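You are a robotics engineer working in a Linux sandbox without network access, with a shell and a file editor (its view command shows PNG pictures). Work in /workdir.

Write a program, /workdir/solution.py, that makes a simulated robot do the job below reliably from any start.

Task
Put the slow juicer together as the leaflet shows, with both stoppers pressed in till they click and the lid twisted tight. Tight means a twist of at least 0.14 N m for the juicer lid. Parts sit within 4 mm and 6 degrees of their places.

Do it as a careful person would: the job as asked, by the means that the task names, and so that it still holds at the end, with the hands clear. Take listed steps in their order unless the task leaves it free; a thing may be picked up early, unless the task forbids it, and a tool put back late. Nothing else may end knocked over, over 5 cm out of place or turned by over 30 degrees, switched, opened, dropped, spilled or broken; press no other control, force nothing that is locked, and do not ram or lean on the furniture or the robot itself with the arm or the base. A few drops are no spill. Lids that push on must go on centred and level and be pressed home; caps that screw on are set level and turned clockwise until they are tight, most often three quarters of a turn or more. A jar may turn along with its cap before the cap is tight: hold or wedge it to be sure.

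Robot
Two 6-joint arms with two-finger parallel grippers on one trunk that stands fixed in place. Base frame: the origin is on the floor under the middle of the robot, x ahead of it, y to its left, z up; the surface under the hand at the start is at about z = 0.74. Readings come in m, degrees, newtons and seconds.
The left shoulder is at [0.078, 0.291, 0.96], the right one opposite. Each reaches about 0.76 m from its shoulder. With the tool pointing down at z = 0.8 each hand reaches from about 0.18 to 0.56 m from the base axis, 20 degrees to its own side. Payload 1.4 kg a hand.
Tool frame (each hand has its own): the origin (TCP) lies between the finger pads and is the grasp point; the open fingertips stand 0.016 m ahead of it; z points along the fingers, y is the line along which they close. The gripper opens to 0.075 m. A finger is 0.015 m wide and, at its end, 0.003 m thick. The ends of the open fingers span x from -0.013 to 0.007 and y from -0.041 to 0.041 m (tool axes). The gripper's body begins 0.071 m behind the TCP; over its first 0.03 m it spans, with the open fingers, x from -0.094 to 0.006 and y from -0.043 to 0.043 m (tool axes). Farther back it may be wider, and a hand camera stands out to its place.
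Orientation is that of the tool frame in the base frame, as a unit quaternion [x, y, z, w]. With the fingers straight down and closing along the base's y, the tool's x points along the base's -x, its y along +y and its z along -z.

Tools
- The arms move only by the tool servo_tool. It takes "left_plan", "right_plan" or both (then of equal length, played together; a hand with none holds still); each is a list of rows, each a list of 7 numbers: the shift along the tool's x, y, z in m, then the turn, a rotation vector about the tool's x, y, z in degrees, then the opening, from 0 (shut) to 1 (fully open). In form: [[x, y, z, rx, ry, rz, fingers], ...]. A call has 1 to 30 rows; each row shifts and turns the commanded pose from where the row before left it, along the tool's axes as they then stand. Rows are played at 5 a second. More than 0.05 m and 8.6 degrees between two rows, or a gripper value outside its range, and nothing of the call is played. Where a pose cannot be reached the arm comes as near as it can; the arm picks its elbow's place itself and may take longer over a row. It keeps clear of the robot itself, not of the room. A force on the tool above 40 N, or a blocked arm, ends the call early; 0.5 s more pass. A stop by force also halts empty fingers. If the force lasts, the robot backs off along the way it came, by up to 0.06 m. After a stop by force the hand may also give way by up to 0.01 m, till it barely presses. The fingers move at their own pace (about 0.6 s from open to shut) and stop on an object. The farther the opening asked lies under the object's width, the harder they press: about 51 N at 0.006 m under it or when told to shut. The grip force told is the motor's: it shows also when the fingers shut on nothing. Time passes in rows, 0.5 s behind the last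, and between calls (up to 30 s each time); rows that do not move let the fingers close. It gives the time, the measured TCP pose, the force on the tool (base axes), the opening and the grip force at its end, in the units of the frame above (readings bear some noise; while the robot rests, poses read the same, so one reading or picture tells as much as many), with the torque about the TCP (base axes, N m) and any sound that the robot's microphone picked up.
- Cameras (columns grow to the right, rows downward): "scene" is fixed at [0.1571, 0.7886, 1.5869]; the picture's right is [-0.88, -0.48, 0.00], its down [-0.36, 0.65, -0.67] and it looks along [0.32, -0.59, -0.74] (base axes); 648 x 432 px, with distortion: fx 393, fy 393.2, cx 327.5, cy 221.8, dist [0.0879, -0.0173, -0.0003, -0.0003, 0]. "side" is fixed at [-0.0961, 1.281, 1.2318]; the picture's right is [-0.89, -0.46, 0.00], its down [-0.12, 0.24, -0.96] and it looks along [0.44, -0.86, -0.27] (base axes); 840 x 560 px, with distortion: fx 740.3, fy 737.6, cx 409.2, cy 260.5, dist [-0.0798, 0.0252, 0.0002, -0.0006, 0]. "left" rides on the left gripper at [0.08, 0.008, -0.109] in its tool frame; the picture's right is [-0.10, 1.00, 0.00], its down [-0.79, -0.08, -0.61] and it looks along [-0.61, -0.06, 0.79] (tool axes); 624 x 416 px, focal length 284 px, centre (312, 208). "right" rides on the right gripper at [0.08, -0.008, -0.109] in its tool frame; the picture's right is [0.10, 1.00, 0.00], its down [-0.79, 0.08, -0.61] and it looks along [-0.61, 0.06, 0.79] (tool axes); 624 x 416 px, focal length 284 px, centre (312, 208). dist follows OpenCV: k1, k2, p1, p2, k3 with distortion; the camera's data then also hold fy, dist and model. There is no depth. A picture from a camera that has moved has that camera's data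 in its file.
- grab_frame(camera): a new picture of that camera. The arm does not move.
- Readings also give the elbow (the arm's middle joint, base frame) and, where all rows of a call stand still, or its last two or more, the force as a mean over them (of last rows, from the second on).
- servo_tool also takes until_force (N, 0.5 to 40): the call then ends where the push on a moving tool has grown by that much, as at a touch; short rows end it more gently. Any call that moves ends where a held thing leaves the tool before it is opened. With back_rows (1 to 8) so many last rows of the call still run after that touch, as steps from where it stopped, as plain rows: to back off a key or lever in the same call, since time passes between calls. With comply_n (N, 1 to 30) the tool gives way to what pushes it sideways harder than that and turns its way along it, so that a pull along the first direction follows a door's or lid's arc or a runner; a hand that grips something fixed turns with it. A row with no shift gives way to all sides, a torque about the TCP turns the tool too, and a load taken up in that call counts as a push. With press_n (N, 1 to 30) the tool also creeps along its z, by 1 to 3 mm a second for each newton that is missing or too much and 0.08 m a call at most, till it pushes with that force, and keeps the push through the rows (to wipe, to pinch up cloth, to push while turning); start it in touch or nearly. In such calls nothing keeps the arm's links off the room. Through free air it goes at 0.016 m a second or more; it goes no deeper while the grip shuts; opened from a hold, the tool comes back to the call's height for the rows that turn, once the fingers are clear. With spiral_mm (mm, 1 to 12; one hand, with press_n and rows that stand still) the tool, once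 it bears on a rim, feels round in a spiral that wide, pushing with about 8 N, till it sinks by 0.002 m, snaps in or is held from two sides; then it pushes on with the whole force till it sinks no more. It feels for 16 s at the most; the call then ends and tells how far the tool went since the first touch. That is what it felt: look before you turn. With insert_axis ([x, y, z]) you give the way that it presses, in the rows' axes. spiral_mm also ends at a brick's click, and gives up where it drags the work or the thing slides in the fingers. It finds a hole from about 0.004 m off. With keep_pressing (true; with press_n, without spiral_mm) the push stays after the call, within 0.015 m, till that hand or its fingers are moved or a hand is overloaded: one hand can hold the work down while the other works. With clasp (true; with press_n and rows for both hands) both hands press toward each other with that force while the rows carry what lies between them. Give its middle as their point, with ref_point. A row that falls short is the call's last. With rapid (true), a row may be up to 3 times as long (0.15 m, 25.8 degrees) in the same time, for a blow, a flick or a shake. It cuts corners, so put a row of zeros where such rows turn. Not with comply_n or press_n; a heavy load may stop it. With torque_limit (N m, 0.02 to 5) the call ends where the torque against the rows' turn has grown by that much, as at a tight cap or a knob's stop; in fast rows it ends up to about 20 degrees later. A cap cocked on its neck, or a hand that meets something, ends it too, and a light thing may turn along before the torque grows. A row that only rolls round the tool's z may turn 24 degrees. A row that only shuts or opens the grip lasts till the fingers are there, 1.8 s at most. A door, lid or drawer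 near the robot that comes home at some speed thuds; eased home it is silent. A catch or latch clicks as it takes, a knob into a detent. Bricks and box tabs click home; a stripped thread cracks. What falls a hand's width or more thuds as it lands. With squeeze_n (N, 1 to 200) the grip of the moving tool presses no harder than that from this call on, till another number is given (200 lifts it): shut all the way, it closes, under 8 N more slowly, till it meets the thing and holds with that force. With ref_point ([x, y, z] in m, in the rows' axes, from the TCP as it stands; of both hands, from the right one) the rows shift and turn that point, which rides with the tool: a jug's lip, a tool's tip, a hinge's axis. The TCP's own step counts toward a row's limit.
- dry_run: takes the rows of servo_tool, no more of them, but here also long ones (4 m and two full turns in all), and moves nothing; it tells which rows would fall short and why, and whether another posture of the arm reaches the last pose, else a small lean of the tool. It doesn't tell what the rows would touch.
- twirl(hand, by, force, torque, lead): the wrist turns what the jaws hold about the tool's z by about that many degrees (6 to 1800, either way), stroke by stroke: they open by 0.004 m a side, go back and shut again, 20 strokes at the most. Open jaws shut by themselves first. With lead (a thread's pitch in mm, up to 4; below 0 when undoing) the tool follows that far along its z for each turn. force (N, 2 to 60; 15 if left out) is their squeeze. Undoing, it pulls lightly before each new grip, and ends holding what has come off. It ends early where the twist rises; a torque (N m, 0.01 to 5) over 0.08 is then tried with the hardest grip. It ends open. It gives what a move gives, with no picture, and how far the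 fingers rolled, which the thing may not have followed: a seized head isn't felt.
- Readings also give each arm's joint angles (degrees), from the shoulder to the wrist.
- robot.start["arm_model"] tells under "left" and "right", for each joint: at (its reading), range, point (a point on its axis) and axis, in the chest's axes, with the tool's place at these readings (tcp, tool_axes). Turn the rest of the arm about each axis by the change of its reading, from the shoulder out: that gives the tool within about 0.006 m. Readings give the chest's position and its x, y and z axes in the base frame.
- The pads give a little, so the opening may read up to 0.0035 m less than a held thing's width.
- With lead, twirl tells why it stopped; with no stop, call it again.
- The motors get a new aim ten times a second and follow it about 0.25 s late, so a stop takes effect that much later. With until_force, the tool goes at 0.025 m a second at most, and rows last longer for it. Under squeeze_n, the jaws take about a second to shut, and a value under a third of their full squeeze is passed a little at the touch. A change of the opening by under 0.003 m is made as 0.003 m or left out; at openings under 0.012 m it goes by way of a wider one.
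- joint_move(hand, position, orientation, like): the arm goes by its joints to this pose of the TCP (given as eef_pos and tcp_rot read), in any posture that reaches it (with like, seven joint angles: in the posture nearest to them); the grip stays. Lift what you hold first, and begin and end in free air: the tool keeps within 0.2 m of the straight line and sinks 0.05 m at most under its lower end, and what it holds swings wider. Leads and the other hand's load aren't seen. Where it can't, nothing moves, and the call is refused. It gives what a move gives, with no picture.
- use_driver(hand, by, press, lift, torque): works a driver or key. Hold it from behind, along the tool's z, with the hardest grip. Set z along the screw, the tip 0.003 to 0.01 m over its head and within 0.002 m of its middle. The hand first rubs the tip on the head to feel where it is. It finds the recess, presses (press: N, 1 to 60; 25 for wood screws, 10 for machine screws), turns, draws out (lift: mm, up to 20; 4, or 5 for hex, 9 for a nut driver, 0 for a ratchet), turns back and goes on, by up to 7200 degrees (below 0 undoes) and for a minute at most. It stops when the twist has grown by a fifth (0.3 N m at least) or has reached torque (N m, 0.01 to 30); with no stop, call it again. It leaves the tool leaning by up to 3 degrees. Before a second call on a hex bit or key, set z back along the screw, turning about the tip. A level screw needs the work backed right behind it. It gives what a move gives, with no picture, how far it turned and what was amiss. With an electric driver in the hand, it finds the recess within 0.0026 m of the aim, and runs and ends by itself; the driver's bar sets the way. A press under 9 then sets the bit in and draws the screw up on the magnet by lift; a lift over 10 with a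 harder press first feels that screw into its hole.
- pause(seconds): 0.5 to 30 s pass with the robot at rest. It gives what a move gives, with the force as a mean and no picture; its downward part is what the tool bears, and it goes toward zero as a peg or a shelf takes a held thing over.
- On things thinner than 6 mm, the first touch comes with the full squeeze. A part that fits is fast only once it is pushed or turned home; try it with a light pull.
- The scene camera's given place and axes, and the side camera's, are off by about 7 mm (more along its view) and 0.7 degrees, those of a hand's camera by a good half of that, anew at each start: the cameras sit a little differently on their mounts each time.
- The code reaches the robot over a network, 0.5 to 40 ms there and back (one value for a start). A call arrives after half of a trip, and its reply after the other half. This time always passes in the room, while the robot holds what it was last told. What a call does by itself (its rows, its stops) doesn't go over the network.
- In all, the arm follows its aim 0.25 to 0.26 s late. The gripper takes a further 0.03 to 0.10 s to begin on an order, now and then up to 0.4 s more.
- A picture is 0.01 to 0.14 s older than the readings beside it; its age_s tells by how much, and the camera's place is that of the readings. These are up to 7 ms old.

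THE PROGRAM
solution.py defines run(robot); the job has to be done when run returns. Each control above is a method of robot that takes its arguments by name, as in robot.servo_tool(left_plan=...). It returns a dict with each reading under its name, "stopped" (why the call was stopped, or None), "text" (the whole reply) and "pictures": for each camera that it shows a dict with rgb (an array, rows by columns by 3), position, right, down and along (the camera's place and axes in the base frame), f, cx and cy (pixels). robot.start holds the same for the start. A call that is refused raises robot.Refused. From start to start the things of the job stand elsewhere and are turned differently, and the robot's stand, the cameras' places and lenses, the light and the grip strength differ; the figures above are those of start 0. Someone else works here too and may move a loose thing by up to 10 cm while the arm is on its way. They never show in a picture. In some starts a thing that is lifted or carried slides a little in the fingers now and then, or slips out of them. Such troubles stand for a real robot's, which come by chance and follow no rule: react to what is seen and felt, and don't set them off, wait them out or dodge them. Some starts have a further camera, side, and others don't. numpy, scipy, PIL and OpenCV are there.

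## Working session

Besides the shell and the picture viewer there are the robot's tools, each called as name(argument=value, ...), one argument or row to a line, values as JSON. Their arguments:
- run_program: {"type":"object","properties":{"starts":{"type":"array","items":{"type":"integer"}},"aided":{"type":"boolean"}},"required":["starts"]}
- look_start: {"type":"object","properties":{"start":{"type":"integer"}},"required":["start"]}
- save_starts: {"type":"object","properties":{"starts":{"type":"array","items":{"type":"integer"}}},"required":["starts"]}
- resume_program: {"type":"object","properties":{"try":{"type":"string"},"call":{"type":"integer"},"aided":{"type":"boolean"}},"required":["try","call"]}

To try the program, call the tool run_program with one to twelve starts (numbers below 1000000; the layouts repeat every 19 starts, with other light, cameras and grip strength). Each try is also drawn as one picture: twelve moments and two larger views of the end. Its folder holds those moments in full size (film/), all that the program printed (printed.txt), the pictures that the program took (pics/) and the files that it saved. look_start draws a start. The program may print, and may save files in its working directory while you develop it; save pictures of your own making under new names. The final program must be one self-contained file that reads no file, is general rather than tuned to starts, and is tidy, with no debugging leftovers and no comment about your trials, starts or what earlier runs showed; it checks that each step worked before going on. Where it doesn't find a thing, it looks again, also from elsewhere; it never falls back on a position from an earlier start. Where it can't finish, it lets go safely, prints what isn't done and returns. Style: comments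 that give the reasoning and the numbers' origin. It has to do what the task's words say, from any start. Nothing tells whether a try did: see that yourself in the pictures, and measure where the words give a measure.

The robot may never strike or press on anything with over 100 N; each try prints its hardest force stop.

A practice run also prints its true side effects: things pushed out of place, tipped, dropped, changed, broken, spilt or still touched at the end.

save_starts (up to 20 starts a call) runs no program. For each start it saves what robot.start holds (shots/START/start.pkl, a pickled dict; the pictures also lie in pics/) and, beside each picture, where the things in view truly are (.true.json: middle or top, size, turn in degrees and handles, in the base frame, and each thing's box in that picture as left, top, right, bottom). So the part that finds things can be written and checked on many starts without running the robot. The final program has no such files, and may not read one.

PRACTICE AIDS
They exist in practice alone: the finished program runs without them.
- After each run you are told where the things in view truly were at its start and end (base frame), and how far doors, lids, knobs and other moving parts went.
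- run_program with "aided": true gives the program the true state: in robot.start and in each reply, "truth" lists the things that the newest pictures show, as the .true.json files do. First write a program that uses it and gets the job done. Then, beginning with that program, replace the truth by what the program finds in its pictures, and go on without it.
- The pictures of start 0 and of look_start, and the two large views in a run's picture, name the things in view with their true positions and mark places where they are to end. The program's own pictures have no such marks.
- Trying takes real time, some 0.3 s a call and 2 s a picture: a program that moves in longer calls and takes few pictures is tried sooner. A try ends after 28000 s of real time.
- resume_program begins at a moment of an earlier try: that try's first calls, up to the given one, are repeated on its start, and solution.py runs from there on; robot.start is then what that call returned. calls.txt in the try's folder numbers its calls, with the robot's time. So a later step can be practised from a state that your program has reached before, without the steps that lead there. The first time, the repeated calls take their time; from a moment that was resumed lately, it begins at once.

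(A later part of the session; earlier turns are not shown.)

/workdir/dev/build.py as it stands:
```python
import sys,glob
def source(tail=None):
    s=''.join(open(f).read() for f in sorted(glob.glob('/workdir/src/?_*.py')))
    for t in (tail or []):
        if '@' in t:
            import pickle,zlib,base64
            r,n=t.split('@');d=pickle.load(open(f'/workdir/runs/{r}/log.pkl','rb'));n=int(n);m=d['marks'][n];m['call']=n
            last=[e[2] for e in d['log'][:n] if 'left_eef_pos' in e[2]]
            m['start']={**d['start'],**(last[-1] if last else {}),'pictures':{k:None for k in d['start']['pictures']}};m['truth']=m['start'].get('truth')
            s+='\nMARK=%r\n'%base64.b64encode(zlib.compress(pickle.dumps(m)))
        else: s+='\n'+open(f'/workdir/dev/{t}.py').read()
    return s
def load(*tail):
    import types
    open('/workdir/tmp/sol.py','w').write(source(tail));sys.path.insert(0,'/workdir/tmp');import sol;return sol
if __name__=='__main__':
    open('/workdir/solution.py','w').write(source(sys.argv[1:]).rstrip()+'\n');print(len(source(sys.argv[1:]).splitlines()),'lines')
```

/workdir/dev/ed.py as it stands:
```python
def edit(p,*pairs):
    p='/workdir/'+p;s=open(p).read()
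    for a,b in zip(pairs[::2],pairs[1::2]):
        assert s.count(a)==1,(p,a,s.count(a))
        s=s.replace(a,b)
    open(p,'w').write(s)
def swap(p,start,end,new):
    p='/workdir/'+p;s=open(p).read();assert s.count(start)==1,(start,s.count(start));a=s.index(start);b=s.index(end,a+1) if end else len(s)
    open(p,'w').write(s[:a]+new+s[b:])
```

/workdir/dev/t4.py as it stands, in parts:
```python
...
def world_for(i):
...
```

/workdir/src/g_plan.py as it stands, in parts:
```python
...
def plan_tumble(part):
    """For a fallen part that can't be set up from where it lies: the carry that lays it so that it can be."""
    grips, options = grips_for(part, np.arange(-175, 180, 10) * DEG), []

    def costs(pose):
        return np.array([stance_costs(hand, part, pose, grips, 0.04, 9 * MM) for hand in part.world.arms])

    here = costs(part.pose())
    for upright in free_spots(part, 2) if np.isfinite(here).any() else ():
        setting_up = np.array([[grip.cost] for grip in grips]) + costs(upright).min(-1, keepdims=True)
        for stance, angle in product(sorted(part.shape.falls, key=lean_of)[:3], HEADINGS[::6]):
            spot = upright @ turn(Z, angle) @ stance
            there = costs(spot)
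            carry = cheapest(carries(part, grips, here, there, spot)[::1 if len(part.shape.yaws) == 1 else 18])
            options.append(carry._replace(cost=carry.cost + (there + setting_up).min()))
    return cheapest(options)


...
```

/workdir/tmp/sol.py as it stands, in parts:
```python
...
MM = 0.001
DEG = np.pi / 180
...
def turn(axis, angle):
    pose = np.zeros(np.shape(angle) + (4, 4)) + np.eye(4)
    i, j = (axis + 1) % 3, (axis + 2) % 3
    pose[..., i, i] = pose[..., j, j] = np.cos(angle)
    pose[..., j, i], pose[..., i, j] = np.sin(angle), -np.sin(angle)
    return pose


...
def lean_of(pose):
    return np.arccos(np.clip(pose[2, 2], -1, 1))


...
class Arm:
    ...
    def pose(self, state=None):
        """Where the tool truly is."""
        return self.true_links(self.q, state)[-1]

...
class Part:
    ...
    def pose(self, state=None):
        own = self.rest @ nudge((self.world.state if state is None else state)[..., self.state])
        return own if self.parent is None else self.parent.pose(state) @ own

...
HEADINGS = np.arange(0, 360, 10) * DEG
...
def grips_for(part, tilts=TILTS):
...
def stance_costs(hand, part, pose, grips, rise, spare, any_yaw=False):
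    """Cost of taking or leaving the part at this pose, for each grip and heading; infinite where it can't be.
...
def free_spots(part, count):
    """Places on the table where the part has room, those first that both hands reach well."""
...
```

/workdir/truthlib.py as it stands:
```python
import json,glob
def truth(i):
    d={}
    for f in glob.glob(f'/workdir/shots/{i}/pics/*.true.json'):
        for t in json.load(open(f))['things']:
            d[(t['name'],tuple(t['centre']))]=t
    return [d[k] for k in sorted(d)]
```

```bash
cd /workdir/dev; export OMP_NUM_THREADS=1; cat > t45.py <<'E'
from t4 import *
W=world_for(4);p=W.parts['pulp stopper'];T=np.arange(-175,180,10);g=grips_for(p,T*DEG);sp=free_spots(p,1)[0]
for st in sorted(p.shape.falls,key=lean_of):
    ok=set()
    for a in HEADINGS[::6]:
        c=np.array([stance_costs(h,p,sp@turn(Z,a)@st,g,.04,9*MM) for h in W.arms]);ok|=set(np.nonzero(np.isfinite(c))[1].tolist())
    print(round(lean_of(st)/DEG),[int(T[k]) for k in sorted(ok) if k<36],[int(T[k-36]) for k in sorted(ok) if k>=36])
E
timeout 300 python3 t45.py
```

```text
53 [-65, -55, -45, -35, -25, -15, 35, 45, 55, 65, 75, 85] [-75, -65, -55, -45, -35, -25, -15, 35, 45, 55, 65, 75, 85]
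90 [-105, -95, -85, -75, -65, 85, 95, 105, 115] [-95, -85, -75, -65, -55, -45, 105]
123 [-135, -125, -115, -105, -95, 105, 115, 125, 135, 145, 155] [-135, -125, -115, -105, -95, -85, -75, 115, 125, 135, 145, 155]
180 [-175, -165, -155, -145, 165, 175] [-175, -165, -155, -145, -135, 165, 175]
```

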